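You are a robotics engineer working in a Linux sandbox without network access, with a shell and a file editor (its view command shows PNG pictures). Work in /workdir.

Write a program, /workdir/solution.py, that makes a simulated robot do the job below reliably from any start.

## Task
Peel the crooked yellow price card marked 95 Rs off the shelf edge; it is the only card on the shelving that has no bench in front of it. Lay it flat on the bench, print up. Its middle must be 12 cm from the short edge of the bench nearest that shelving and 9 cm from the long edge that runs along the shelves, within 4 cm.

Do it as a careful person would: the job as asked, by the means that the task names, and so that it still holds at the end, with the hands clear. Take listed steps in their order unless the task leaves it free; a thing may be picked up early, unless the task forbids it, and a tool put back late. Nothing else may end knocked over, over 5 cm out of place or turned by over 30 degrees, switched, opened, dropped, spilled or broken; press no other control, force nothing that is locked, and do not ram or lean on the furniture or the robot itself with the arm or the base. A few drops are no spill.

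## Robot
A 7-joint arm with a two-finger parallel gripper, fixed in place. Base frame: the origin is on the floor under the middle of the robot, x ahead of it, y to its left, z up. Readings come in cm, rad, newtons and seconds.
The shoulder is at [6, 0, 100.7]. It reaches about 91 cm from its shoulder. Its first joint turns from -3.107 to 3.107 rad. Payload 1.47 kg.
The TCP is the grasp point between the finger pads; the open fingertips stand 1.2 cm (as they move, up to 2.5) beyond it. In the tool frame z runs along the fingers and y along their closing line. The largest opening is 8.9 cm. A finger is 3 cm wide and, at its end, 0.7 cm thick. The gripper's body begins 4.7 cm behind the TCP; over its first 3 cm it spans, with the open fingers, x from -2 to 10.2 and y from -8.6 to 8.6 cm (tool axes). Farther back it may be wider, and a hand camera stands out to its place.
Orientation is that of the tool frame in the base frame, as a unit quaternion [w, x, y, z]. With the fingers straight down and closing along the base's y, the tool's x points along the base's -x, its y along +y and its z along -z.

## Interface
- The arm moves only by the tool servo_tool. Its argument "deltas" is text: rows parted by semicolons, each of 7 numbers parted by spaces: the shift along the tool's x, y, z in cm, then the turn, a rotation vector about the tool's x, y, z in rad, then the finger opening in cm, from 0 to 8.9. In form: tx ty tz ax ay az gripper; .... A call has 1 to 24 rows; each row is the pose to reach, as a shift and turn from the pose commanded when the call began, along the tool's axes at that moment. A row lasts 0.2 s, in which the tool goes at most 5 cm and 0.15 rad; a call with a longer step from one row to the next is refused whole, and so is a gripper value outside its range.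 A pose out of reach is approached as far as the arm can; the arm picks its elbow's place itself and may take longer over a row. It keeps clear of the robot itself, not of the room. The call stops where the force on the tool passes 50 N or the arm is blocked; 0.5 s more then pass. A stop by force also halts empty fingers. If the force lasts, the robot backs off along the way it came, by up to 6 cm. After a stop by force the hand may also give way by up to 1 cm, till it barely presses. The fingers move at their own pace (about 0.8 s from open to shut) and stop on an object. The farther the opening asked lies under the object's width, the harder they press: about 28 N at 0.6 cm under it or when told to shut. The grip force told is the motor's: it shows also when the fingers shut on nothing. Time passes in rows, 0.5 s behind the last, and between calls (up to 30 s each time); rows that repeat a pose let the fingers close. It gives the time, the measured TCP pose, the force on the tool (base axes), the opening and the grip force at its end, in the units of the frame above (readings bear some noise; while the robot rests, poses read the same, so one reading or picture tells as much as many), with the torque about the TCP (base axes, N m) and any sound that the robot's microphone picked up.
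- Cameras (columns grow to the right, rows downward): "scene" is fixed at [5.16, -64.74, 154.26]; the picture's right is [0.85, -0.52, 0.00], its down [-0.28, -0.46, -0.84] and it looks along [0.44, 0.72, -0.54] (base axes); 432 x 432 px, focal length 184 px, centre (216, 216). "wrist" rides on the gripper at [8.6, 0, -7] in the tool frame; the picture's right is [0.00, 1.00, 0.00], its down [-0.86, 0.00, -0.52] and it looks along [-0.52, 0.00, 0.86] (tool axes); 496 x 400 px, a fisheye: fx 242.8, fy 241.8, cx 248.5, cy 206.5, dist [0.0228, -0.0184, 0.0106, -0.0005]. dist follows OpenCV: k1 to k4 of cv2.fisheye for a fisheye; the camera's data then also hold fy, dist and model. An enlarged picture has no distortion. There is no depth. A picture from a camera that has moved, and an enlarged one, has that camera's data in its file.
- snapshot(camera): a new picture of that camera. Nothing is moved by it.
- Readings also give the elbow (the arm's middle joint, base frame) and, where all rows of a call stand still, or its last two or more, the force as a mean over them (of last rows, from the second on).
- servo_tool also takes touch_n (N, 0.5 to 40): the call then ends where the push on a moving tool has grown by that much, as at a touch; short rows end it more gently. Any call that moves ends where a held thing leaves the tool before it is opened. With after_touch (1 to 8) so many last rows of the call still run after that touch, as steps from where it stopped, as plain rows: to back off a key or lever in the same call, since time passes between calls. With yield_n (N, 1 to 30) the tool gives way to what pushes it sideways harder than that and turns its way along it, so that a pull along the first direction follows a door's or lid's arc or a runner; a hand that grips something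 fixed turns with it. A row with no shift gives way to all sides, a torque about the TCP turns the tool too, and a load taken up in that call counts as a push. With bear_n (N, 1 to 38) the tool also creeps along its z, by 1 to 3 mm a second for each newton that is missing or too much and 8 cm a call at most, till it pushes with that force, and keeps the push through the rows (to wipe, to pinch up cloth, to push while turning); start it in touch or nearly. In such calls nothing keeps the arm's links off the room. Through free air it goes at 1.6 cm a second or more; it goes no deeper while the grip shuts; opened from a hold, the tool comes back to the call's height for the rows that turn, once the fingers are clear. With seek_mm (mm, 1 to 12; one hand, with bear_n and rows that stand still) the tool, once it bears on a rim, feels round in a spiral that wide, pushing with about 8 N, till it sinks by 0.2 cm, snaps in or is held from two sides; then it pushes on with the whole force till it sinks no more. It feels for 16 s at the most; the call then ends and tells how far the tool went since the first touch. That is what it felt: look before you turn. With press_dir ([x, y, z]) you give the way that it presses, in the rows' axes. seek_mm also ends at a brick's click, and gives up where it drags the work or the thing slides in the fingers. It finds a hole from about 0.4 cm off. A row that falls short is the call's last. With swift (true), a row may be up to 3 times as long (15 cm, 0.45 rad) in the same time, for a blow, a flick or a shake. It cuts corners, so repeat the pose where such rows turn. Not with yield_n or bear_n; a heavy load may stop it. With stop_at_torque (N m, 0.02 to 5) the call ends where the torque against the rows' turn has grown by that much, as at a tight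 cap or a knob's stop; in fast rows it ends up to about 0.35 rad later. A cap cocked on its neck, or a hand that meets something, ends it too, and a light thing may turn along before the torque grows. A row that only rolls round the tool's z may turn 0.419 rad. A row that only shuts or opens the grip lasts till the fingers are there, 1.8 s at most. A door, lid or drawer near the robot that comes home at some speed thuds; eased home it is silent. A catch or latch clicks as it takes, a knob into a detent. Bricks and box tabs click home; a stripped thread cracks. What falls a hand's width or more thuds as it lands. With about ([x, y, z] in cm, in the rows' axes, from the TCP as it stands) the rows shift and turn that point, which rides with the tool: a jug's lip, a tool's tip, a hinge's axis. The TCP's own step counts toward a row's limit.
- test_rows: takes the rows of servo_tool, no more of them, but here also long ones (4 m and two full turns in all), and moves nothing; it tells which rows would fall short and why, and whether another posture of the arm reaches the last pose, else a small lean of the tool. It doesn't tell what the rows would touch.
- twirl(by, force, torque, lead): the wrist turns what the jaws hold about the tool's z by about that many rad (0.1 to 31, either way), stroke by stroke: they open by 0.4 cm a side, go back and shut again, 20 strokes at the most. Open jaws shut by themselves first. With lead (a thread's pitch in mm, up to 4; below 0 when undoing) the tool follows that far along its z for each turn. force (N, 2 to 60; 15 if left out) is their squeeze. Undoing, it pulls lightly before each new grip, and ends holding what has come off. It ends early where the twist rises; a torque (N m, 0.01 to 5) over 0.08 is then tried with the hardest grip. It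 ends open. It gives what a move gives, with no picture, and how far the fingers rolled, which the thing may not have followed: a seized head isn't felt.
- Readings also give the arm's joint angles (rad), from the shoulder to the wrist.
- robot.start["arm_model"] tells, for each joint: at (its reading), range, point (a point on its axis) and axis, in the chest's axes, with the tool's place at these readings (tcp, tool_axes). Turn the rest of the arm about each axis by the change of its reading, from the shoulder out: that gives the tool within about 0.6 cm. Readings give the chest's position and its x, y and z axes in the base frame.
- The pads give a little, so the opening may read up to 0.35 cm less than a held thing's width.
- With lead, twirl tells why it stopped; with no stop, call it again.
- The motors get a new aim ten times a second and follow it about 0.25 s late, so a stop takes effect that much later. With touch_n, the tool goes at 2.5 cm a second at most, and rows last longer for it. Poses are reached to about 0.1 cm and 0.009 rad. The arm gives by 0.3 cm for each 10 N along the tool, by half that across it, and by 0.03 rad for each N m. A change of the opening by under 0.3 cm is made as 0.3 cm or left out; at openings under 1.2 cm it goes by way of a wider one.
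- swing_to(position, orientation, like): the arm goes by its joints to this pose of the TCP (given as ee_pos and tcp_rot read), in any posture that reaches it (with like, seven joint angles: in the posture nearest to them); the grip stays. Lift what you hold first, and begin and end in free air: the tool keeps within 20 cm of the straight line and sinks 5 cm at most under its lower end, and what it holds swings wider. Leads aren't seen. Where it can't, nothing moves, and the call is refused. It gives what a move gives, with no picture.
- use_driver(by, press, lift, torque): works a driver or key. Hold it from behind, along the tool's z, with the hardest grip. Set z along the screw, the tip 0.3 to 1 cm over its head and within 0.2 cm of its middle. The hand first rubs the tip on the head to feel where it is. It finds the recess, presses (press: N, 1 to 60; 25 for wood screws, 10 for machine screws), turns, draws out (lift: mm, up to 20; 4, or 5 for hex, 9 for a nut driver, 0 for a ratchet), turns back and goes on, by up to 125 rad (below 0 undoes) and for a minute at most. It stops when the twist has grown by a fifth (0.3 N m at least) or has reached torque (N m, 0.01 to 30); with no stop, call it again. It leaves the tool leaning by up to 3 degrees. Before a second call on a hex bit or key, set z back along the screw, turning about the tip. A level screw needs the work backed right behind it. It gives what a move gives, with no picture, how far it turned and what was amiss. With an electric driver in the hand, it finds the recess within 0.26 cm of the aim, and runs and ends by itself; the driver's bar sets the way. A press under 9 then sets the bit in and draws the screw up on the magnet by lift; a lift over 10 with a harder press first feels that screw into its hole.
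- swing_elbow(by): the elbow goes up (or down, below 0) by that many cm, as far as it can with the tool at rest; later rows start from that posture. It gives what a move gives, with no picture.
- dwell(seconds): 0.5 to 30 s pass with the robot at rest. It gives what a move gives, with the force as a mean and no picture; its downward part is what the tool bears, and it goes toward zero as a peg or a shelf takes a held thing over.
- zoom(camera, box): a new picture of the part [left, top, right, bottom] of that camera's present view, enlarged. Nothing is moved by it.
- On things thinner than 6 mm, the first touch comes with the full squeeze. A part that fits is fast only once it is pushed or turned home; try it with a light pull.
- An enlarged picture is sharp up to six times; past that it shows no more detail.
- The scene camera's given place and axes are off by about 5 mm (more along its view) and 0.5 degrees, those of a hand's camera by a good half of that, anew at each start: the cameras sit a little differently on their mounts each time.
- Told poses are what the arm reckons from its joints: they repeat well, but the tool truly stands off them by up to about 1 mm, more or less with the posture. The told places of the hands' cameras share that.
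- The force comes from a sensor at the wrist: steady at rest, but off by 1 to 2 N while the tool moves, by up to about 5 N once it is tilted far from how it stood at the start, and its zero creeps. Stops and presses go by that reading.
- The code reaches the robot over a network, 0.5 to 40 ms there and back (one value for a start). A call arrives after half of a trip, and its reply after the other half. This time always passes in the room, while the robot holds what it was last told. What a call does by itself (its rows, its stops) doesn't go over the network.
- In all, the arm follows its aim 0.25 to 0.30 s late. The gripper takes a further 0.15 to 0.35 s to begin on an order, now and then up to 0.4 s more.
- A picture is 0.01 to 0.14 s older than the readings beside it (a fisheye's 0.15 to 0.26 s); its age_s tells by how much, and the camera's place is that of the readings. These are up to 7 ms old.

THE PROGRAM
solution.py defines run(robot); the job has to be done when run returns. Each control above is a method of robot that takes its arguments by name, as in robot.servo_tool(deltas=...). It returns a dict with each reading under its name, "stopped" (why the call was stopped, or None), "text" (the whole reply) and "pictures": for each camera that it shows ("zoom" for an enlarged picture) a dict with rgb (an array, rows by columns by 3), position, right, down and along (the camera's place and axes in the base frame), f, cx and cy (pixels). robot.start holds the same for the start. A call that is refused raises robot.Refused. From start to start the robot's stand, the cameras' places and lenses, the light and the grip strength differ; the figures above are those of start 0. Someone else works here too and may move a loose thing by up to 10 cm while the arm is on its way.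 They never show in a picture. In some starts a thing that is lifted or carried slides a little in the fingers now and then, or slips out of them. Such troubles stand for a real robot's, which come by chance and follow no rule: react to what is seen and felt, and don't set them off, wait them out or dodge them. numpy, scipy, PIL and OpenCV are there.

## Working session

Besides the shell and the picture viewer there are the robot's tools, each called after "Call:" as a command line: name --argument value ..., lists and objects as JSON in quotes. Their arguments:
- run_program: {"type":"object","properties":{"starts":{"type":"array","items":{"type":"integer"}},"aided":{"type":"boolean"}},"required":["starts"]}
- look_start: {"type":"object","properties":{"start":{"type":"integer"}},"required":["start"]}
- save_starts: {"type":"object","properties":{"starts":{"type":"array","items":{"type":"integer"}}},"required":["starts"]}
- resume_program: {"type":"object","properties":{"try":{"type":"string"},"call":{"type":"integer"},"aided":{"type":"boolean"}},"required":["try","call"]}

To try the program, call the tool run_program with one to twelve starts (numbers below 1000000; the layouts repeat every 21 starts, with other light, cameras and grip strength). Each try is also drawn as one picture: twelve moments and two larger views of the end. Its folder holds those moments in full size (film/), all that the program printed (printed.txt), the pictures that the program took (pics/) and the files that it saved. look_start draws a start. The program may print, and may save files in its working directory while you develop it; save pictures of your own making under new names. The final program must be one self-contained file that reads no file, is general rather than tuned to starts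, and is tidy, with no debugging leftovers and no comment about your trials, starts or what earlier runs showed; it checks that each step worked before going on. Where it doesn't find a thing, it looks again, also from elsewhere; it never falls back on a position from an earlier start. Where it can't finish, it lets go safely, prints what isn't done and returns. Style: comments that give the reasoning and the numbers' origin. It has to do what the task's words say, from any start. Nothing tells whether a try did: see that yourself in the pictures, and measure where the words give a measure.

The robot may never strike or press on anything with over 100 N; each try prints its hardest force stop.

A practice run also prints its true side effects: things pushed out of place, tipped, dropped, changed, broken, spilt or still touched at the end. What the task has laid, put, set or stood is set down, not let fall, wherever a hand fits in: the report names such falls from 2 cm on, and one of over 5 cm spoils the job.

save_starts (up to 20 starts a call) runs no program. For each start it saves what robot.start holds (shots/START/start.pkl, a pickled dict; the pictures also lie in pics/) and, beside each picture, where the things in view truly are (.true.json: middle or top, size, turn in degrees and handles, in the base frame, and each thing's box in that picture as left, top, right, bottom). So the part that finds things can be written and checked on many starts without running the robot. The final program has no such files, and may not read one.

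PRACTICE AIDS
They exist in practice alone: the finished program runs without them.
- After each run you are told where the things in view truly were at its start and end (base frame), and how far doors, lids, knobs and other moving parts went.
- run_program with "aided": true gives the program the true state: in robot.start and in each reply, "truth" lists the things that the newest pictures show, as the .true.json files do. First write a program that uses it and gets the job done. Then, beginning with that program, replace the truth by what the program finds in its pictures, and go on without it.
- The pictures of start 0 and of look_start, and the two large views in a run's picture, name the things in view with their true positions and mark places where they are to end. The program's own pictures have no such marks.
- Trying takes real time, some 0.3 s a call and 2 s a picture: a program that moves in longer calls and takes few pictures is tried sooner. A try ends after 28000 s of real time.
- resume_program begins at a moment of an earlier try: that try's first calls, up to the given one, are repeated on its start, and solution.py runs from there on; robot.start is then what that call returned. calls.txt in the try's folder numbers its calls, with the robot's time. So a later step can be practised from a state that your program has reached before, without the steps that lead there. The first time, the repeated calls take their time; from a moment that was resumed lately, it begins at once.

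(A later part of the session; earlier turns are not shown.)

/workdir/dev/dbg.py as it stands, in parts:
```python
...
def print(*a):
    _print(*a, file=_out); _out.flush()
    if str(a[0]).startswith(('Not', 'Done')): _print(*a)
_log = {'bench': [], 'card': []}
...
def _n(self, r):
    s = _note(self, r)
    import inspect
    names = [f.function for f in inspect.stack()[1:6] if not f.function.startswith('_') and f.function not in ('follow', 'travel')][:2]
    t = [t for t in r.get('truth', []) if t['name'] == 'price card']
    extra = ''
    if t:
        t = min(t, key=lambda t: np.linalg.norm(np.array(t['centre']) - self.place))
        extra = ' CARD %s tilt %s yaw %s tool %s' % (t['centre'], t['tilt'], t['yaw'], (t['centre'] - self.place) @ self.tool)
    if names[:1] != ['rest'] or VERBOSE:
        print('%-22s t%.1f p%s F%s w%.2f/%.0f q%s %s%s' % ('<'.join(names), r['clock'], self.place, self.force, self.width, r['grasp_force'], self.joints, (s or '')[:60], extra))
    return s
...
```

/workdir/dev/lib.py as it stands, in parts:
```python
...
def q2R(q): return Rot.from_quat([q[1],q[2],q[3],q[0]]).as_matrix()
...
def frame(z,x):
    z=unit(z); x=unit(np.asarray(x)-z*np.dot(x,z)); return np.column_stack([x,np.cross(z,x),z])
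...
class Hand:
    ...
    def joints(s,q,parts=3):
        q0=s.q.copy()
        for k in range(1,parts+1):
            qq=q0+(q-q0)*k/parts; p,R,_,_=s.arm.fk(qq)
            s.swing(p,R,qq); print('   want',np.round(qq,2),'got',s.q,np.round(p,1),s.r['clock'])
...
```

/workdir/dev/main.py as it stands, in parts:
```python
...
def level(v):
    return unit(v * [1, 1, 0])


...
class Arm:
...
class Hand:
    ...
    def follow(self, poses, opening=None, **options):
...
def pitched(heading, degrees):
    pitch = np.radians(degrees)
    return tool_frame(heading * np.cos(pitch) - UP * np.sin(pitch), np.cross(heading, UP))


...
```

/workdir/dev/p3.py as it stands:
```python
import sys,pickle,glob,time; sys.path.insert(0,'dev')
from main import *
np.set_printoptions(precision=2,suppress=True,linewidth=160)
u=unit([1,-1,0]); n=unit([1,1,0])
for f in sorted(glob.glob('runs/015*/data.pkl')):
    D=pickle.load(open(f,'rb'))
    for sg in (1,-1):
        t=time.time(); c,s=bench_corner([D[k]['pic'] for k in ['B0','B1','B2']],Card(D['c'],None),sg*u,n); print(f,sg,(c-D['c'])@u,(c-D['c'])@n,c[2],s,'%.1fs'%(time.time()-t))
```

View /workdir/dev/m.png

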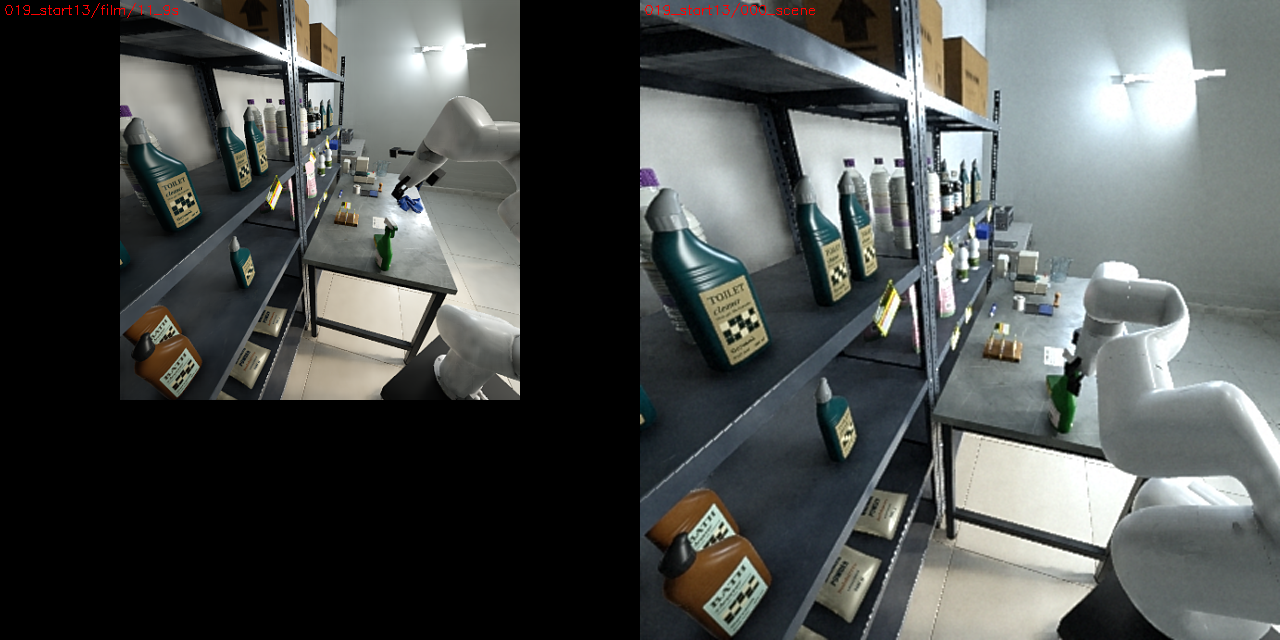

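```bash
cd /workdir; cat > dev/x2.py <<'E'

Arm.__init__ = lambda s, st: None
def _run(robot):
    hand = Hand(robot); hand.opening = 3.0
    heading = level(hand.tool[:, 2]); hinge = hand.place + hand.tool @ [0, 1.5, .05]
    def at(p):
        t = pitched(heading, p); return hinge - t @ [0, 1.5, .05], t
    for k in range(1, 7):
        print('push', 70 + 1.5 * k); hand.follow([at(70 + 1.5 * k - d) for d in (2, 1, 0, 0, 0)]); hand.follow([at(66)] * 3)
E
cat dev/main.py dev/dbg.py dev/x2.py > solution.py
cat > dev/sh.sh <<'E'
sed -E 's/q\[[^]]*\]//; s/ +/ /g; s/the force on the tool changed by as much a.?//; s/^[a-z_<]+ t[0-9.]+ //' "$@"
E
```

```text
(no output)
```

Call:
resume_program --try "018_start22" --call 47 --aided true

```text
start 22: the program crashed; ended at 87 s after 8 calls; force stops 0; side effects: none; picture: runs/020_start22/film.png
truly, at the start (base frame, cm): price card middle [64.1, 34.8, 125.3], turned -45.0 degrees; pricing bench top top [104.7, -43.8, 80.0], turned -45.0 degrees; spray bottle trigger middle [45.8, -8.7, 102.5], turned to -0.0 degrees (shut 0.0, open 20.0); spray bottle middle [49.1, -10.2, 93.5], turned -25.0 degrees; sponge middle [60.1, -20.5, 81.6]
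truly, at the end (base frame, cm): price card middle [74.4, 8.2, 80.0], turned 9.0 degrees; pricing bench top top [104.7, -43.8, 80.0], turned -45.0 degrees; spray bottle middle [49.1, -10.2, 93.5], turned -25.0 degrees; sponge middle [60.1, -20.5, 81.6]; card block middle [88.4, -17.6, 81.3], turned -45.0 degrees; price card middle [100.4, -1.4, 86.8], turned -45.0 degrees; hand wash pouch middle [97.8, 14.0, 103.1], turned -43.0 degrees; stock card middle [75.7, -34.6, 80.0], turned -45.0 degrees
truly, parts that move: spray bottle trigger turns from 0 (shut) to 20 (open) degrees: -0 at the start, -0 to -0 on the way, -0 at the end
Traceback (most recent call last):
  File "solution.py", line 479, in run
    try: _run(robot)
         ~~~~^^^^^^^
  File "solution.py", line 489, in _run
    print('push', 70 + 1.5 * k); hand.follow([at(70 + 1.5 * k - d) for d in (2, 1, 0, 0, 0)]); hand.follow([at(66)] * 3)
                                                                                               ~~~~~~~~~~~^^^^^^^^^^^^^^
  File "solution.py", line 122, in follow
    stopped = self.note(self.robot.servo_tool(deltas=text, **options))
                        ~~~~~~~~~~~~~~~~~~~~~^^^^^^^^^^^^^^^^^^^^^^^^
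Refused: row 1 steps farther than a row can; nothing moved
```

```bash
cd /workdir; sh dev/sh.sh runs/020*/log.txt
```

```text
run<<module> t77.4 p[70.59 5.7 83.71] F[ 0.1 -0.2 -0.2] w3.00/0 CARD [73.6, 8.2, 81.6] tilt 19 yaw 8.0 tool [-2.13 -2.37 3.1 ]
push 71.5
run<<module> t79.0 p[70.61 5.6 83.77] F[-0.4 0.1 1.4] w3.04/0 CARD [73.6, 8.1, 81.7] tilt 19 yaw 8.0 tool [-2.14 -2.41 3.01]
run<<module> t80.2 p[70.51 5.69 83.73] F[0.2 0.1 0.3] w3.00/0 CARD [73.6, 8.2, 81.6] tilt 18 yaw 8.0 tool [-2.15 -2.21 3.3 ]
push 73.0
run<<module> t81.7 p[70.68 5.67 83.72] F[-0.5 0.3 1.9] w3.12/2 CARD [73.6, 8.2, 81.6] tilt 18 yaw 8.0 tool [-2.18 -2.41 2.98]
run<<module> t82.9 p[70.51 5.75 83.75] F[0.1 0. 0.3] w3.00/0 CARD [74.0, 8.2, 81.3] tilt 14 yaw 7.0 tool [-2.04 -2.44 3.75]
push 74.5
run<<module> t84.4 p[70.66 5.62 83.55] F[0.1 0.1 0.2] w3.00/0 CARD [74.4, 8.2, 80.0] tilt 0 yaw 9.0 tool [-2.16 -2.92 4.48]
run<<module> t85.6 p[70.52 5.73 83.89] F[0.2 0.1 0.4] w3.00/0 CARD [74.4, 8.2, 80.0] tilt 0 yaw 9.0 tool [-1.98 -2.2 5.25]
push 76.0
run<<module> t87.1 p[70.64 5.69 83.54] F[ 0.2 -0.1 0.5] w3.00/0 CARD [74.4, 8.2, 80.0] tilt 0 yaw 9.0 tool [-2.09 -3.04 4.4 ]
```

```bash
cd /workdir; python3 - <<'E'
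import pickle,numpy as np,sys,json
sys.path.insert(0,'dev')
from lib import *
rows=[]
for s in range(40):
    try: d=pickle.load(open(f'shots/{s}/start.pkl','rb'))
    except Exception: continue
    p=d['pictures']['wrist']; R=q2R(d['tcp_rot'])
    rows.append([*((p['position']-d['ee_pos'])@R),*(p['along']@R),p['f'],p['cx'],p['cy'],*p['rgb'].shape[:2],*d['chest position'],*d['arm_model']['point'][1]])
rows=np.array(rows); np.set_printoptions(precision=2,suppress=True,linewidth=200); print(rows.min(0)); print(rows.max(0)); print(d['arm_model'])
print([t for t in json.load(open('shots/0/pics/000_scene.true.json'))][:2] if True else '')
E
```

```text
[  8.56  -0.07  -7.03  -0.52  -0.     0.85 242.8  248.5  206.5  400.   496.    -0.03  -0.02 100.68   6.     0.     0.  ]
[  8.75   0.07  -6.91  -0.51   0.     0.86 242.8  248.5  206.5  400.   496.     0.02   0.02 100.73   6.     0.     0.  ]
{'at': [1.79542, -0.48922, -1.38754, 1.81863, -0.48555, 1.43606, -2.63946], 'range': [[-3.05433, 3.05433], [-2.02458, 2.05949], [-3.05433, 3.05433], [-0.05236, 3.15905], [-3.05433, 3.05433], [-1.65806, 3.10669], [-3.05433, 3.05433]], 'point': [[6.0, 0.0, 0.0], [6.0, 0.0, 0.0], [9.07, -13.43, 25.86], [13.91, -11.45, 26.31], [46.21, 2.14, 28.53], [46.21, 2.14, 28.53], [52.88, 5.8, 18.84]], 'axis': [[0.0, 0.0, 1.0], [-0.9749, -0.2227, 0.0], [0.1047, -0.4582, 0.8827], [-0.3709, 0.8055, 0.4621], [0.8689, 0.4767, -0.1335], [-0.481, 0.8767, -0.0004], [0.0009, 0.0001, -1.0]], 'slides': [False, False, False, False, False, False, False], 'tcp': [52.9, 5.8, 3.86], 'tool_axes': [[-1.0, 0.0004, -0.0009], [0.0004, 1.0, 0.0001], [0.0009, 0.0001, -1.0]]}
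['time_s', 'things']
```

```bash
cd /workdir; cp dev/main.py dev/main_v1.py; cat > dev/main.py <<'E'
"""Peel the crooked price card off the shelf edge and lay it on the bench, print up.

All looking is done with the wrist camera. The card is known by the layout of its print, by
hanging crooked and by having no bench in front of it; the handwritten price is not read.
The card's plane gives the directions along and into the shelving, and the bench's corner is
then sought as two edges in those directions.

Lengths are in cm and in the base frame. A tool pose is a place and a rotation matrix whose
columns are the tool's axes.
"""

from collections import namedtuple
from itertools import chain, product

import cv2
import numpy as np
from scipy.optimize import least_squares
from scipy.spatial.transform import Rotation

UP = np.array([0.0, 0.0, 1.0])

# From the task.
FROM_SHORT_EDGE, FROM_LONG_EDGE, TOLERANCE = 12.0, 9.0, 4.0

# From the robot's description.
SHOULDER = np.array([6.0, 0.0, 100.7])
REACH = 91.0
CAMERA_AT, CAMERA_ALONG = np.array([8.6, 0.0, -7.0]), np.array([-0.52, 0.0, 0.86])  # tool frame
OPEN = 8.9
TIP = 2.45        # how far the fingertips stand beyond the TCP when the jaws are near shut
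MAX_ROWS = 24
FREE_ROWS = 240   # below this picture row the fingers hide the wrist camera's view

BENCH_HEIGHTS = (55.0, 105.0)  # the range searched; any workbench lies within it
TRAVEL_Z = 120.0               # passes over a 30 cm bottle that stands on a bench of usual height

# The shop's card blank. Card frame: x to the right of the print, y up it, z out of it.
# The corners run top left, top right, bottom right, bottom left.
CARD_W, CARD_H, CARD_THICKNESS = 9.8, 7.2, 0.1
CORNERS = np.array([[-1, 1, 0], [1, 1, 0], [1, -1, 0], [-1, -1, 0]]) * [CARD_W / 2, CARD_H / 2, 0]

# The pinch is on the corner that hangs below the shelf's lip. The fingers cover OVERLAP of the
# card's length, OFF_MIDDLE below its middle line: a 3 cm wide finger then lies wholly on the
# card, and the one behind it stays about 1.5 cm under the lip.
OVERLAP, OFF_MIDDLE = 2.4, 2.0
PINCH_GAP = 2.5   # about 1 cm of play on either face, yet the rear finger hardly enters the shelf

Card = namedtuple('Card', 'centre axes')
Sight = namedtuple('Sight', 'pic quad tool')  # an enlarged picture, the card's corners in it


class Failed(Exception):
    """A step did not work."""


# ---------------------------------------------------------------- geometry

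def unit(v):
    return np.asarray(v, float) / np.linalg.norm(v)


def level(v):
    return v * [1, 1, 0]


def turn_by(rotvec):
    return Rotation.from_rotvec(rotvec).as_matrix()


def turn_between(a, b):
    """The rotation vector, in a's axes, that takes the orientation a to b."""
    return Rotation.from_matrix(a.T @ b).as_rotvec()


def tool_frame(z, x):
    """The orientation with the fingers along z and the camera's side towards x."""
    z = unit(z)
    x = unit(x - z * (x @ z))
    return np.column_stack([x, np.cross(z, x), z])


def pitched(heading, degrees):
    """Fingers pointing ahead and down, one above the other, with the camera to their right."""
    pitch = np.radians(degrees)
    return tool_frame(heading * np.cos(pitch) - UP * np.sin(pitch), np.cross(heading, UP))


def heading_to(point):
    return unit(level(point - SHOULDER))


def bearing_of(point):
    x, y, _ = heading_to(point)
    return np.arctan2(y, x)


def fractions(count):
    return np.arange(1, count + 1) / count


# ---------------------------------------------------------------- moving

class Arm:
    """The arm's kinematics, used to choose poses that suit its joints."""

    def __init__(self, start):
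        model = start['arm_model']
        chest, origin = np.array(start['chest axes']).T, np.array(start['chest position'])
        self.at, self.range = np.array(model['at']), np.array(model['range'])
        self.points = np.array(model['point']) @ chest.T + origin
        self.axes = np.array([unit(chest @ axis) for axis in model['axis']])
        self.tcp = chest @ model['tcp'] + origin
        self.tool = Rotation.from_matrix(chest @ np.array(model['tool_axes']).T).as_matrix()

    def pose(self, joints):
        turn, shift = np.eye(3), np.zeros(3)
        for point, step in zip(self.points, turn_by(self.axes * (joints - self.at)[:, None])):
            shift = shift + turn @ (point - step @ point)
            turn = turn @ step
        return turn @ self.tcp + shift, turn @ self.tool

    def solve(self, residual, like):
        # The servo picks its own elbow, which shifts the other joints: keep off their limits.
        low, high = self.range[:, 0] + 0.25, self.range[:, 1] - 0.25
        first = np.clip(like, low + 1e-3, high - 1e-3)
        return least_squares(residual, first, bounds=(low, high), max_nfev=80).x

    def reaching(self, place, tool, like):
        """Joint angles near `like` for a tool pose (1 rad of error weighs as 30 cm)."""
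        def residual(joints):
            p, r = self.pose(joints)
            return np.r_[p - place, 30 * turn_between(r, tool), 0.1 * (joints - like)]
        return self.solve(residual, like)

    def looking(self, eye, target, like):
        """Joint angles near `like` that put the camera near eye, facing target, at any roll."""
        view = turn_by([0, 0.12, 0]) @ unit(CAMERA_ALONG)  # a little above the fingers
        stiffness = np.array([1.5, 0.5, 4, 0.5, 1.5, 1, 1.5])  # most on the elbow's swivel

        def residual(joints):
            p, r = self.pose(joints)
            at = p + r @ CAMERA_AT
            # Shun a straight (singular) wrist, a sharply bent one and a folded elbow.
            strain = 20 * np.maximum(0, [0.35 - joints[5], joints[5] - 2.0, joints[3] - 2.4])
            aim = 20 * (r @ view - unit(target - at))
            return np.r_[0.7 * (at - eye), aim, stiffness * (joints - like), strain]
        return self.solve(residual, like)


class Hand:
    """Moves the tool by poses in the base frame and keeps its latest readings."""

    def __init__(self, robot):
        self.robot = robot
        self.arm = Arm(robot.start)
        self.opening = OPEN
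        self.empty_width = 0.0
        self.note(robot.start)

    def note(self, reply):
        w, x, y, z = reply['tcp_rot']
        self.place = np.array(reply['ee_pos'])
        self.tool = Rotation.from_quat([x, y, z, w]).as_matrix()
        self.joints = np.array(reply['joint angles'])
        self.width = reply['gripper_width']
        return reply['stopped']

    def holds_card(self):
        # The grip force also shows on nothing, so go by the width; the pads give a little.
        return self.opening == 0 and self.width > self.empty_width + CARD_THICKNESS / 3

    def send(self, poses, opening=None, **options):
        """One servo call with as many of the poses as it takes. Returns why it stopped, if so."""
        if opening is not None:
            self.opening = opening
        rows = [[*(place - self.place) @ self.tool, *turn_between(self.tool, tool), self.opening]
                for place, tool in poses[:MAX_ROWS]]
        text = '; '.join(' '.join(f'{value:.4f}' for value in row) for row in rows)
        return self.note(self.robot.servo_tool(deltas=text, **options))

    def raise_elbow(self):
        # An elbow that hangs to one side can meet the robot's body or things on the bench.
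        try:
            self.note(self.robot.swing_elbow(by=30))
        except self.robot.Refused:
            pass  # it is as high as it goes

    def travel(self, plan, opening=None):
        """Follows plan(), the poses from the present one on, planning anew after each call."""
        setbacks = 0
        while True:
            poses = plan()
            stopped = self.send(poses, opening)
            if stopped:
                raise Failed(f'a move was {stopped}')
            # A row that falls short ends the call without a stop, so compare the poses.
            place, tool = poses[:MAX_ROWS][-1]
            if (np.linalg.norm(place - self.place) > 1.0
                    or np.linalg.norm(turn_between(self.tool, tool)) > 0.06):
                setbacks += 1
                if setbacks > 3:
                    raise Failed('a pose is out of reach')
                self.raise_elbow()
            elif len(poses) <= MAX_ROWS:
                return

    def line(self, place, tool=None, step=4.0):
        """Poses on a straight line. Steps of 4 cm and 0.12 rad are 80 % of what a row may be."""
        shift = place - self.place
        turn = np.zeros(3) if tool is None else turn_between(self.tool, tool)
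        count = int(max(np.linalg.norm(shift) / step, np.linalg.norm(turn) / 0.12)) + 1
        return [(self.place + shift * t, self.tool @ turn_by(turn * t)) for t in fractions(count)]

    def move(self, place, tool=None, opening=None, step=4.0):
        tool = self.tool if tool is None else tool
        self.travel(lambda: self.line(place, tool, step), opening)

    def glide(self, joints, opening=None):
        """Goes to the pose of these joint angles. The TCP goes straight, but the tool turns as
        the joints would, which takes the long way round where a joint's limit calls for it."""
        place = self.arm.pose(joints)[0]

        def tool_at(t):
            return self.arm.pose(self.joints + (joints - self.joints) * t)[1]

        def plan():
            tools = [tool_at(t) for t in np.linspace(0, 1, 21)]
            turn = 20 * max(np.linalg.norm(turn_between(a, b)) for a, b in zip(tools, tools[1:]))
            count = int(max(np.linalg.norm(place - self.place) / 4.0, turn / 0.12)) + 1
            return [(self.place + (place - self.place) * t, tool_at(t)) for t in fractions(count)]
        self.travel(plan, opening)

    def feel(self, place, force, step=0.2):
        """Creeps towards place; tells whether it met that much force on the way."""
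        while True:
            poses = self.line(place, step=step)
            left = np.linalg.norm(place - self.place)
            if self.send(poses, touch_n=force):
                return True
            if len(poses) <= MAX_ROWS:
                return False
            if np.linalg.norm(place - self.place) > left - step:
                raise Failed('a pose is out of reach')

    def grip(self, opening, shift=0.0):
        """Sets the opening, and meanwhile shifts the tool along its closing line."""
        self.send([(self.place + shift * self.tool[:, 1], self.tool)] * 2, opening)

    def widen(self, by, keep):
        """Opens further, with the finger on the tool's +y (keep 1) or -y (keep -1) staying put."""
        self.grip(self.opening + by, -keep * by / 2)

    def look(self):
        # The fisheye's picture is up to 0.26 s older than its pose: let the arm settle first.
        self.note(self.robot.dwell(seconds=0.5))
        return self.robot.snapshot(camera='wrist')['pictures']['wrist']

    def look_from(self, eye, target, forearm_roll, wrist_roll):
        like = np.array([bearing_of((eye + target) / 2), -0.3, 0, 1.8, forearm_roll, 1, wrist_roll])
        self.glide(self.arm.looking(eye, target, like), OPEN)
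        return self.look()


# ---------------------------------------------------------------- seeing a card

def project(pic, points):
    """The pixels of base-frame points, in a fisheye or an enlarged picture."""
    offset = points - pic['position']
    x, y, z = (offset @ pic[axis] for axis in ('right', 'down', 'along'))
    if pic.get('model') == 'fisheye':
        radius = np.maximum(np.hypot(x, y), 1e-9)
        angle = np.arctan2(radius, z)
        scale = angle * np.polyval([*pic['dist'][::-1], 1], angle ** 2) / radius
    else:
        scale = 1 / z
    fx, fy = pic['f'], pic.get('fy', pic['f'])
    return np.stack([pic['cx'] + fx * scale * x, pic['cy'] + fy * scale * y], -1)


def sample(image, pixels, outside=0):
    pixels = np.float32(pixels)
    return cv2.remap(image, pixels[..., 0], pixels[..., 1], cv2.INTER_LINEAR, borderValue=outside)


def yellowness(rgb):
    """High only where red and green are alike and blue is missing; low on beige and orange."""
    red, green, blue = np.moveaxis(cv2.GaussianBlur(np.float32(rgb), (0, 0), 0.8), 2, 0)
    return np.minimum(red, green) - blue - np.abs(red - green)


def print_likeness(rgb, quad):
    """How well (-1 to 1) the quad's content correlates with a price card's print, upright."""
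    pattern = np.full((72, 98, 3), (220, 220, 20), np.float32)  # yellow card, 1 px to the mm
    pattern[1:27, 1:97] = (50, 55, 40)                          # dark header
    pattern[3:25, 4:40] = (150, 150, 150)                       # the shop's name, white on dark
    for left, right in ((4, 47), (51, 94)):
        pattern[35:42, left:right] = (210, 70, 50)              # red caption
        pattern[42:69, left:right] = (215, 215, 225)            # white price field
    flat = np.float32([[0, 0], [98, 0], [98, 72], [0, 72]]) - 0.5
    warp = cv2.getPerspectiveTransform(np.float32(quad), flat)
    seen = cv2.warpPerspective(np.float32(rgb), warp, (98, 72))
    a, b = (cv2.GaussianBlur(image - image.mean((0, 1)), (0, 0), 2) for image in (seen, pattern))
    return (a * b).sum() / (np.linalg.norm(a) * np.linalg.norm(b) + 1e-6)


def sharpen(yellow, quad):
    """Fits each side of a rough quad to the steepest outward fall of yellow, within 7 px."""
    lines = []
    across = np.arange(-7, 7.01, 0.25)
    for a, b in zip(quad, np.roll(quad, -1, 0)):
        outward = unit([b[1] - a[1], a[0] - b[0]])
        feet = a + np.linspace(0.08, 0.92, 40)[:, None] * (b - a)
        profile = sample(yellow, feet[:, None] + across[:, None] * outward)
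        steepest = (profile[:, :-6] - profile[:, 6:]).argmax(1)
        edge = feet + across[3:-3][steepest, None] * outward
        dx, dy, x, y = cv2.fitLine(np.float32(edge), cv2.DIST_HUBER, 0.5, 0.01, 0.01).ravel()
        lines.append([dy, -dx, dx * y - dy * x])
    crossings = np.cross(np.roll(lines, 1, 0), lines).astype(float)
    if np.abs(crossings[:, 2]).min() < 0.1:  # two neighbouring sides are all but parallel
        return quad
    return crossings[:, :2] / crossings[:, 2:]


def card_outline(rgb):
    """A price card's corners in an enlarged picture, in the order of CORNERS, or None."""
    yellow = yellowness(rgb)
    peak = np.percentile(yellow, 99.5)
    # Thresholds go by the peak, as the light varies. A lower one keeps the thin top border
    # whole; a higher one parts the card from beige labels behind it. 12 is above the grain.
    for share in (0.35, 0.25, 0.5):
        mask = np.uint8(yellow > max(12, share * peak))
        _, labels, stats, _ = cv2.connectedComponentsWithStats(mask)
        for label in 1 + np.argsort(-stats[1:, cv2.CC_STAT_AREA])[:3]:
            hull = cv2.convexHull(np.int32(np.argwhere(labels == label)[:, ::-1]))
            quad = cv2.approxPolyDP(hull, 0.025 * cv2.arcLength(hull, True), True)[:, 0]
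            if len(quad) != 4 or cv2.contourArea(quad) < 40 ** 2:
                continue
            quad = sharpen(yellow, sharpen(yellow, quad.astype(float)))
            quad = max((np.roll(quad, k, 0) for k in range(4)), key=lambda q: print_likeness(rgb, q))
            if print_likeness(rgb, quad) > 0.85:  # leaves room for the lettering and for glare
                return quad
    return None


def enlarge(hand, pic, middle, radius):
    """Zooms in on a square of the present view; gives the Sight of a card in it, or None."""
    height, width = pic['rgb'].shape[:2]
    box = np.clip([*(middle - radius), *(middle + radius)], 0, [width, height] * 2).astype(int)
    if min(box[2:] - box[:2]) < 20:
        return None
    try:
        zoom = hand.robot.zoom(camera='wrist', box=box.tolist())['pictures']['zoom']
    except hand.robot.Refused:
        return None
    quad = card_outline(zoom['rgb'])
    return None if quad is None else Sight(zoom, quad, hand.tool)


def sight_at(hand, pic, point):
    """The card expected at this point. 9 cm is half its diagonal, with 3 cm to spare."""
    radius = pic['f'] * 9 / np.linalg.norm(point - pic['position'])
    return enlarge(hand, pic, project(pic, point), radius)


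def sights_in(hand, pic):
    """The cards among the five largest yellow patches of the picture."""
    yellow = yellowness(pic['rgb'])
    mask = np.uint8(yellow > max(15, 0.3 * yellow.max()))
    stats = cv2.connectedComponentsWithStats(cv2.dilate(mask, np.ones((5, 5), np.uint8)))[2][1:]
    for left, top, width, height, _ in sorted(stats, key=lambda s: -s[cv2.CC_STAT_AREA])[:5]:
        middle = np.array([left + width / 2, top + height / 2])
        sight = enlarge(hand, pic, middle, max(25, 0.9 * max(width, height)))
        if sight:
            yield sight


def card_from(sights):
    """The card's pose from one or more sights, fitted together with the camera's errors."""
    pic, quad, _ = sights[-1]
    lens = np.array([[pic['f'], 0, pic['cx']], [0, pic['f'], pic['cy']], [0, 0, 1]])
    _, rotvec, offset = cv2.solvePnP(CORNERS, quad, lens, None, flags=cv2.SOLVEPNP_IPPE)
    camera = np.column_stack([pic['right'], pic['down'], pic['along']])
    centre, axes = pic['position'] + camera @ offset.ravel(), camera @ turn_by(rotvec.ravel())

    def residual(x):
        corners = centre + x[:3] + CORNERS @ (turn_by(x[3:6]) @ axes).T
        shift, tilt, strays = x[6:9], x[9:12], x[12:].reshape(-1, 3)
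        # Each term is divided by its expected size. By the robot's description the mount is off
        # by about 0.25 cm and 0.005 rad, and each told pose by up to 0.1 cm; corners by 0.7 px.
        terms = [shift / 0.25, tilt / 0.005, strays.ravel() / 0.06]
        for (pic, quad, tool), stray in zip(sights, strays):
            eye = pic['position'] + tool @ shift + stray
            seen = project(pic, pic['position'] + (corners - eye) @ turn_by(tool @ tilt))
            terms.append((seen - quad).ravel() / 0.7)
        return np.concatenate(terms)
    x = least_squares(residual, np.zeros(12 + 3 * len(sights)), x_scale='jac').x
    return Card(centre + x[:3], turn_by(x[3:6]) @ axes)


def shelf_axes(card):
    """The directions to the right along the shelf and into it, from a card on its edge."""
    inward = -unit(level(card.axes[:, 2]))
    return np.cross(inward, UP), inward


# ---------------------------------------------------------------- seeing the bench

def corner_likeness(pic, along, inward, slopes):
    """The log of how much each line of sight looks like the bench's back corner.

    The picture is redrawn as a plan, on a level plane one unit below the camera. There the
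    corner has a straight edge running out from the shelves, another running along them, and a
    plain surface between the two.
    """
    plane = slopes[None, :, None] * along + slopes[:, None, None] * inward - UP
    pixels = project(pic, pic['position'] + plane)
    seen = ((pixels[..., 1] > 3) & (pixels[..., 1] < FREE_ROWS)
            & (np.linalg.norm(pixels - [pic['cx'], pic['cy']], axis=2) < pic['f']))
    # The log makes contrast independent of the light; tanh keeps glints from dominating.
    plan = sample(np.log(np.float32(pic['rgb']).mean(2) + 15), pixels)
    d_inward, d_along = (np.float32(np.tanh(gradient / 0.2) * seen)
                         for gradient in np.gradient(cv2.GaussianBlur(plan, (0, 0), 1.2)))
    span, margin = 60, 8  # plan pixels: about 15 cm and 2 cm on a bench 50 cm below
    short_edge = np.abs(cv2.blur(d_along, (1, span), anchor=(0, span - 1)))
    long_edge = np.abs(cv2.blur(d_inward, (span, 1), anchor=(0, 0)))
    busy = np.float32(np.where(seen, np.hypot(d_inward, d_along), 0.2))
    inner = span - margin
    busy = np.roll(cv2.blur(busy, (inner, inner), anchor=(0, inner - 1)), (margin, -margin), (0, 1))
    # The small constants stand for the camera's grain.
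    return np.log(np.sqrt((short_edge + 0.02) * (long_edge + 0.02)) / (busy + 0.05))


def bench_corner(pics, card, along, inward):
    """The point near the card that looks most like the corner in all pictures, and how much."""
    step = 0.005
    slopes = np.arange(-1.3, 1.3, step)
    sideways, depths = np.arange(-30, 50, 0.25), np.arange(-20, 8, 0.25)
    heights = np.arange(*BENCH_HEIGHTS, 0.5)
    score = np.zeros((len(heights), len(depths), len(sideways)), np.float32)
    for pic in pics:
        likeness = corner_likeness(pic, along, inward, slopes)
        eye = pic['position'] - card.centre
        grid = np.stack(np.meshgrid(sideways - eye @ along, depths - eye @ inward), -1)
        for k, height in enumerate(heights):
            pixels = (grid / (pic['position'][2] - height) - slopes[0]) / step
            score[k] += sample(likeness, pixels, outside=-2)
    k, j, i = np.unravel_index(score.argmax(), score.shape)
    corner = level(card.centre) + sideways[i] * along + depths[j] * inward + heights[k] * UP
    return corner, np.exp(score[k, j, i] / len(pics))


def find_bench(hand, card):
    """The bench's back corner nearest the card and the way it runs from there, or None."""
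    right, inward = shelf_axes(card)
    foot = level(card.centre)
    # Camera places (along the shelves, out from them), spread both ways so that each edge gets
    # a parallax. The second set is a further look from elsewhere.
    views = (((-6, 28), (8, 22), (22, 34)), ((0, 32), (12, 20), (26, 28)))
    for places, along in product(views, (right, -right)):
        target = foot + 15 * along - 15 * inward + np.mean(BENCH_HEIGHTS) * UP
        eyes = [foot + a * along - b * inward + (TRAVEL_Z + 8) * UP for a, b in places]
        # An eye nearer than 20 cm to the shoulder's axis would fold the arm onto the robot.
        pics = [hand.look_from(eye, target, 0, -1.6) for eye in eyes
                if np.linalg.norm(level(eye - SHOULDER)) > 20]
        if len(pics) < 2:
            continue
        corner, likeness = bench_corner(pics, card, along, inward)
        if likeness > 4.5:  # chance crossings of shelf and floor lines reach about half of this
            return corner, along
    return None


def find_task(hand):
    """The crooked card that has no bench in front of it, with that bench's corner and way."""
    hand.move(level(hand.place) + max(hand.place[2], TRAVEL_Z) * UP, opening=OPEN)
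    hand.raise_elbow()
    for bearing in np.radians([0, 40, -40, 80]):  # the fisheye spans about 110 degrees
        ahead = np.array([np.cos(bearing), np.sin(bearing), 0])
        eye = SHOULDER + 26 * ahead + 34 * UP
        pic = hand.look_from(eye, eye + 40 * ahead - 17 * UP, -0.5, -2.2)
        cards = [card_from([sight]) for sight in sights_in(hand, pic)]
        for card in sorted(cards, key=lambda card: np.linalg.norm(card.centre - SHOULDER)):
            upright, crooked = abs(card.axes[2, 2]) < 0.15, abs(card.axes[2, 0]) > 0.15  # 9 degrees
            if upright and crooked and np.linalg.norm(card.centre - SHOULDER) < REACH:
                corner, along = find_bench(hand, card) or (None, None)
                if corner is not None and (corner - card.centre) @ along > 0:
                    return card, corner, along
    raise Failed('no crooked card was found on a shelf beyond the end of a bench')


def feel_height(hand, spot, along):
    """The bench's height, by a light touch: laying down needs it finer than pictures give it."""
    tool = tool_frame(-UP, -along)  # the camera stands out over the bench's free end
    above = hand.arm.reaching(spot + 28 * UP - 8 * heading_to(spot), tool, hand.joints)
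    hand.glide(above, opening=0)
    hand.move(spot + (TIP + 4) * UP, tool)
    hand.empty_width = hand.width
    touched = hand.feel(spot + (TIP - 3) * UP, force=3, step=0.3)
    height = hand.place[2] - TIP
    hand.move(hand.place + 4 * UP)
    hand.glide(above)
    if not touched:
        raise Failed('the bench was not felt where it was seen')
    return height


# ---------------------------------------------------------------- taking the card off

def pinch_pose(card):
    """Fingers along the card's length, one on each face; the camera hangs below, off the shelf."""
    lengthwise, upward, _ = card.axes.T
    place = card.centre - (CARD_W / 2 - OVERLAP + TIP) * lengthwise - OFF_MIDDLE * upward
    return place, tool_frame(lengthwise, -upward)


def stand_off(card):
    """The pose before the pinch: fingertips 2.6 cm short of the card, 12 cm out of the shelf."""
    place, tool = pinch_pose(card)
    return place - 5 * tool[:, 2] - 12 * shelf_axes(card)[1], tool


def measure_card(hand, card):
    """The card's pose from three close views, which roll the arm step by step into the pinch's
    posture. Their different angles let the fit take out the error of the camera's mount."""
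    right, inward = shelf_axes(card)
    sights = []
    for offset, roll in (((-9, -26, 5), -0.5), ((-16, -19, -2), -1.2)):
        eye = card.centre + np.array(offset) @ [right, inward, UP]
        pic = hand.look_from(eye, card.centre, roll, -2.8 - roll)
        sights.append(sight_at(hand, pic, card.centre))
    hand.move(*stand_off(card), opening=PINCH_GAP)
    sights.append(sight_at(hand, hand.look(), card.centre))
    if not any(sights):
        raise Failed('the card is not to be seen on the shelf edge')
    return card_from([sight for sight in sights if sight])


def pinch(hand, card):
    """Slides the jaws over the card's free end and shuts them; tells whether they hold it."""
    place, tool = pinch_pose(card)
    hand.move(place - 5 * tool[:, 2], tool, step=3)
    if not hand.feel(place, force=4, step=1):
        hand.grip(0)
    if hand.holds_card():
        return True
    hand.grip(PINCH_GAP)
    hand.move(place - 5 * tool[:, 2], tool, step=1)
    hand.move(*stand_off(card))
    return False


def peel(hand, card):
    """Swings the held end out, so that the glue parts from one side, and draws the card away."""
    right, inward = shelf_axes(card)
    # The pivot lies beyond the far corner, so that no part of the card presses into the lip.
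    pivot = card.centre + 7 * right
    turns = turn_by(np.radians(np.arange(1, 16))[:, None] * UP)
    poses = [(pivot + turn @ (hand.place - pivot), turn @ hand.tool) for turn in turns]
    clear = poses[-1][0] - 10 * inward
    for _ in range(2):
        stopped = hand.send(poses)
        if stopped and hand.holds_card():
            raise Failed(f'the peel was {stopped}')
        poses = hand.line(clear, step=1)
    return hand.holds_card()


def take_off(hand, card):
    for _ in range(3):
        card = measure_card(hand, card)
        if pinch(hand, card) and peel(hand, card):
            return
    raise Failed('the fingers could not keep hold of the card')


# ---------------------------------------------------------------- laying it down

# The gripper's body is too wide to hold the card flat on the bench. So its far edge is set down
# at STEEP degrees, and its near edge, which clings to the lower pad by its glue, is lowered to
# SHALLOW. That leaves the fingertip 0.5 cm over the bench and the card's middle 1.5 cm over it.
STEEP, SHALLOW = 55.0, 18.0
LAY_GAP = 3.0
# The upper fingertip meets the card where the fingers are steeper than it by
# atan(LAY_GAP / OVERLAP), 51 degrees. Just past upright it is the lower of the two tips.
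MEETING, PAST_UPRIGHT = SHALLOW + 51.0, 95.0


def hinged(near_edge, heading, pitch, opening):
    """The tool's pose with the lower pad at the card's near edge."""
    tool = pitched(heading, pitch)
    return near_edge - tool @ [0, opening / 2, TIP - OVERLAP], tool


def set_on_edge(hand, far_edge, heading, inward):
    """Carries the card to the bench and stands it on its far edge, print uppermost."""
    tool = pitched(heading, STEEP)
    place = far_edge - (TIP - OVERLAP + CARD_W) * tool[:, 2] + 0.2 * UP
    # The wrist rolls through more than half a turn; do that high up and away from the shelves.
    like = np.array([bearing_of(far_edge), 0.3, 0, 1.5, 0, 0.6, np.pi / 2])
    hand.glide(hand.arm.reaching(place + 25 * UP - 8 * inward, tool, like))
    hand.move(place + 10 * UP, tool, step=3)
    hand.move(place + 3.5 * UP, tool, step=2)
    # A card that has shifted in the fingers touches early; stop there, so as not to bend it.
    hand.feel(place, force=2)


def lower_flat(hand, far_edge, heading):
    """Lets the card down from its far edge and nudges it off the pad that it clings to."""
    for _ in range(2):
        hand.widen(LAY_GAP / 2, keep=1)

    def near_edge(slope):
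        return far_edge - CARD_W * pitched(heading, slope)[:, 2]
    arc = np.linspace((STEEP, STEEP), (SHALLOW, MEETING), 20)[1:]
    hand.send([hinged(near_edge(slope), heading, pitch, LAY_GAP) for slope, pitch in arc], touch_n=4)

    # Tipping the hand further brings the upper fingertip down on the card. A light push parts
    # the glue, but a hard one wedges the card between the fingers and creases it. So each push
    # ends at 3 N and the jaws then ease off, till the fingertip has the card flat on the bench.
    for _ in range(5):
        pitch = np.degrees(np.arctan2(-hand.tool[2, 2], hand.tool[:, 2] @ heading))
        pitches = np.linspace(pitch, PAST_UPRIGHT, MAX_ROWS + 1)[1:]
        poses = [hinged(near_edge(SHALLOW), heading, p, hand.opening) for p in pitches]
        if not hand.send(poses, touch_n=3):
            hand.feel(hand.place - 1.2 * UP, force=3, step=0.15)
        fingertip = hand.place + hand.tool @ [0, -hand.opening / 2, TIP]
        hand.widen(0.6, keep=-1)
        if fingertip[2] < far_edge[2] + 0.35:
            break
    else:
        raise Failed('the card did not go down flat')
    hand.widen(0.6, keep=-1)  # pinned by one finger, the card is left by the other
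    hand.move(hand.place + 2.5 * UP, step=0.5)


def lay_down(hand, goal, inward):
    heading = heading_to(goal)  # straight out from the shoulder, which spares the wrist's range
    # The card is held off its middle line, and skids up to 1 cm ahead as it comes off the pad.
    far_edge = goal + (CARD_W / 2 - 0.5) * heading + OFF_MIDDLE * np.cross(heading, UP)
    for last_go in (False, True):
        try:
            set_on_edge(hand, far_edge, heading, inward)
            break
        except Failed:
            if not hand.holds_card():
                break
            if last_go:
                raise
            hand.move(hand.place + 5 * UP - 5 * inward)
    if hand.holds_card():
        lower_flat(hand, far_edge, heading)
    else:
        print('The card slipped out of the fingers; looking for it on the bench.')


def lying_card(hand, goal):
    """The card that lies flat and print up within 20 cm of the goal, seen from up to 3 places."""
    heading = heading_to(goal)
    right = np.cross(heading, UP)
    like = np.array([bearing_of(goal), 0.3, 0, 1.5, 0, 0.8, np.pi / 2])
    for offset in ((-4, 2, 13), (-8, 2, 24), (-12, -4, 30)):
        place = goal + np.array(offset) @ [heading, right, UP]
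        hand.glide(hand.arm.reaching(place, pitched(heading, 85), like), OPEN)
        pic = hand.look()
        for sight in filter(None, chain([sight_at(hand, pic, goal)], sights_in(hand, pic))):
            card = card_from([sight])
            offset = card.centre - goal
            if card.axes[2, 2] > 0.97 and abs(offset[2]) < 1 and np.linalg.norm(offset) < 20:
                return card
    raise Failed('the card is not to be seen lying print up near its place')


def slide(hand, card, goal):
    """Drags the lying card with the fingertips, whose pads grip better than the bench does."""
    tool = pitched(heading_to(goal), 90)
    spot = level(card.centre) + (goal[2] + TIP) * UP
    hand.move(spot + 8 * UP, tool, opening=0)
    hand.move(spot + 1.5 * UP, tool)
    if hand.feel(spot - 0.5 * UP, force=3):
        hand.move(hand.place + level(goal - card.centre), step=0.5)
    hand.move(hand.place + 6 * UP, step=2)


def settle(hand, goal):
    """Checks where the card lies, corrects a miss of over half the tolerance, returns the miss."""
    for slides_left in (3, 2, 1, 0):
        card = lying_card(hand, goal)
        miss = np.linalg.norm(level(card.centre - goal))
        if miss < TOLERANCE / 2 or not slides_left:
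            break
        slide(hand, card, goal)
    if miss > TOLERANCE:
        raise Failed(f'the card lies {miss:.1f} cm from its place')
    return miss


def withdraw(hand, carrying):
    """Lets go and backs off along the fingers. A card in mid-air is kept, as it would fall."""
    if carrying and hand.holds_card():
        print('The card is still in the fingers: it could not be set down safely.')
        return
    try:
        hand.grip(max(hand.opening, PINCH_GAP))
        hand.move(hand.place - 6 * hand.tool[:, 2], step=1)
    except (Failed, hand.robot.Refused) as trouble:
        print(f'The hand could not back off: {trouble}')


def run(robot):
    hand = Hand(robot)
    peeled = False
    try:
        card, corner, along = find_task(hand)
        inward = shelf_axes(card)[1]
        goal = corner + FROM_SHORT_EDGE * along - FROM_LONG_EDGE * inward
        goal[2] = feel_height(hand, goal - 4 * inward, along)  # 4 cm more room for the hand
        take_off(hand, card)
        peeled = True
        lay_down(hand, goal, inward)
        miss = settle(hand, goal)
        print(f'Done: the card lies flat and print up, {miss:.1f} cm from its place.')
    except (Failed, robot.Refused) as trouble:
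        left = 'laying the card in its place' if peeled else 'peeling the card off and laying it'
        print(f'Not done: {left} ({trouble}).')
        withdraw(hand, peeled)
E
python3 - <<'E'
s=open('/workdir/dev/dbg.py').read()
s=s.replace("self.force","np.array(r['force'])").replace("('follow', 'travel')","('send', 'travel')").replace("names[:1] != ['rest']","names[:1] != ['look']").replace("('Not', 'Done')","('Not', 'Done', 'The')")
open('/workdir/dev/dbg.py','w').write(s)
E
cat dev/main.py dev/dbg.py > solution.py; python3 -c "import solution"; rm -f log.txt; python3 -m pyflakes dev/main.py 2>/dev/null; awk 'length>100' dev/main.py; python3 dev/p3.py
cat > dev/rel.py <<'E'
import sys,glob,re
for d in sorted(glob.glob('runs/%s_start*'%sys.argv[1]),key=lambda s:int(s.split('start')[1])):
    L=open(d+'/log.txt').read().splitlines(); out=[]
    for l in L:
        if 'stopped' in l and 'changed by' not in l or l.startswith(('Not','The')): out.append('\n !! '+l[:250]+'\n')
    out.append('elb%d'%sum(l.startswith('raise_elbow') for l in L))
    for l in L:
        if re.match(r'feel<set_on|lower_flat|feel<lower|grip<widen',l):
            m=re.search(r'p\[(.*?)\] F\[(.*?)\] w(\S+)',l); c=re.search(r'CARD \[.*, (\S+)\] tilt (\d+) yaw (\S+)',l)
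            if l.startswith('grip') and float(m[3].split('/')[0])<3.3: continue
            out.append(('o' if l.startswith('grip') else 'z%.1f F%s w%s%s'%(float(m[1].split()[2]),m[2].split()[2],m[3],' S' if 'stopped' in l else ''))+(' t%s'%c[2] if c else ''))
    print(d[9:],'|'.join(out))
E
```

```text
            quad = max((np.roll(quad, k, 0) for k in range(4)), key=lambda q: print_likeness(rgb, q))
    hand.send([hinged(near_edge(slope), heading, pitch, LAY_GAP) for slope, pitch in arc], touch_n=4)
runs/015_start0/data.pkl 1 14.249999999999998 -2.0000000000000004 79.0 9.568117 0.7s
runs/015_start0/data.pkl -1 10.500000000000002 -2.4999999999999973 55.0 2.3494558 0.6s
runs/015_start1/data.pkl 1 14.249999999999998 -1.7499999999999987 79.5 9.155645 0.8s
runs/015_start1/data.pkl -1 10.499999999999998 -0.4999999999999987 55.0 2.6302402 0.6s
runs/015_start2/data.pkl 1 13.999999999999993 -2.5000000000000027 80.0 9.50674 0.5s
runs/015_start2/data.pkl -1 10.249999999999998 -2.4999999999999973 55.5 2.2665179 0.6s
runs/015_start3/data.pkl 1 14.249999999999998 -1.7499999999999987 79.0 9.137713 0.6s
runs/015_start3/data.pkl -1 10.249999999999996 -1.7499999999999987 56.0 2.2556794 0.5s
```

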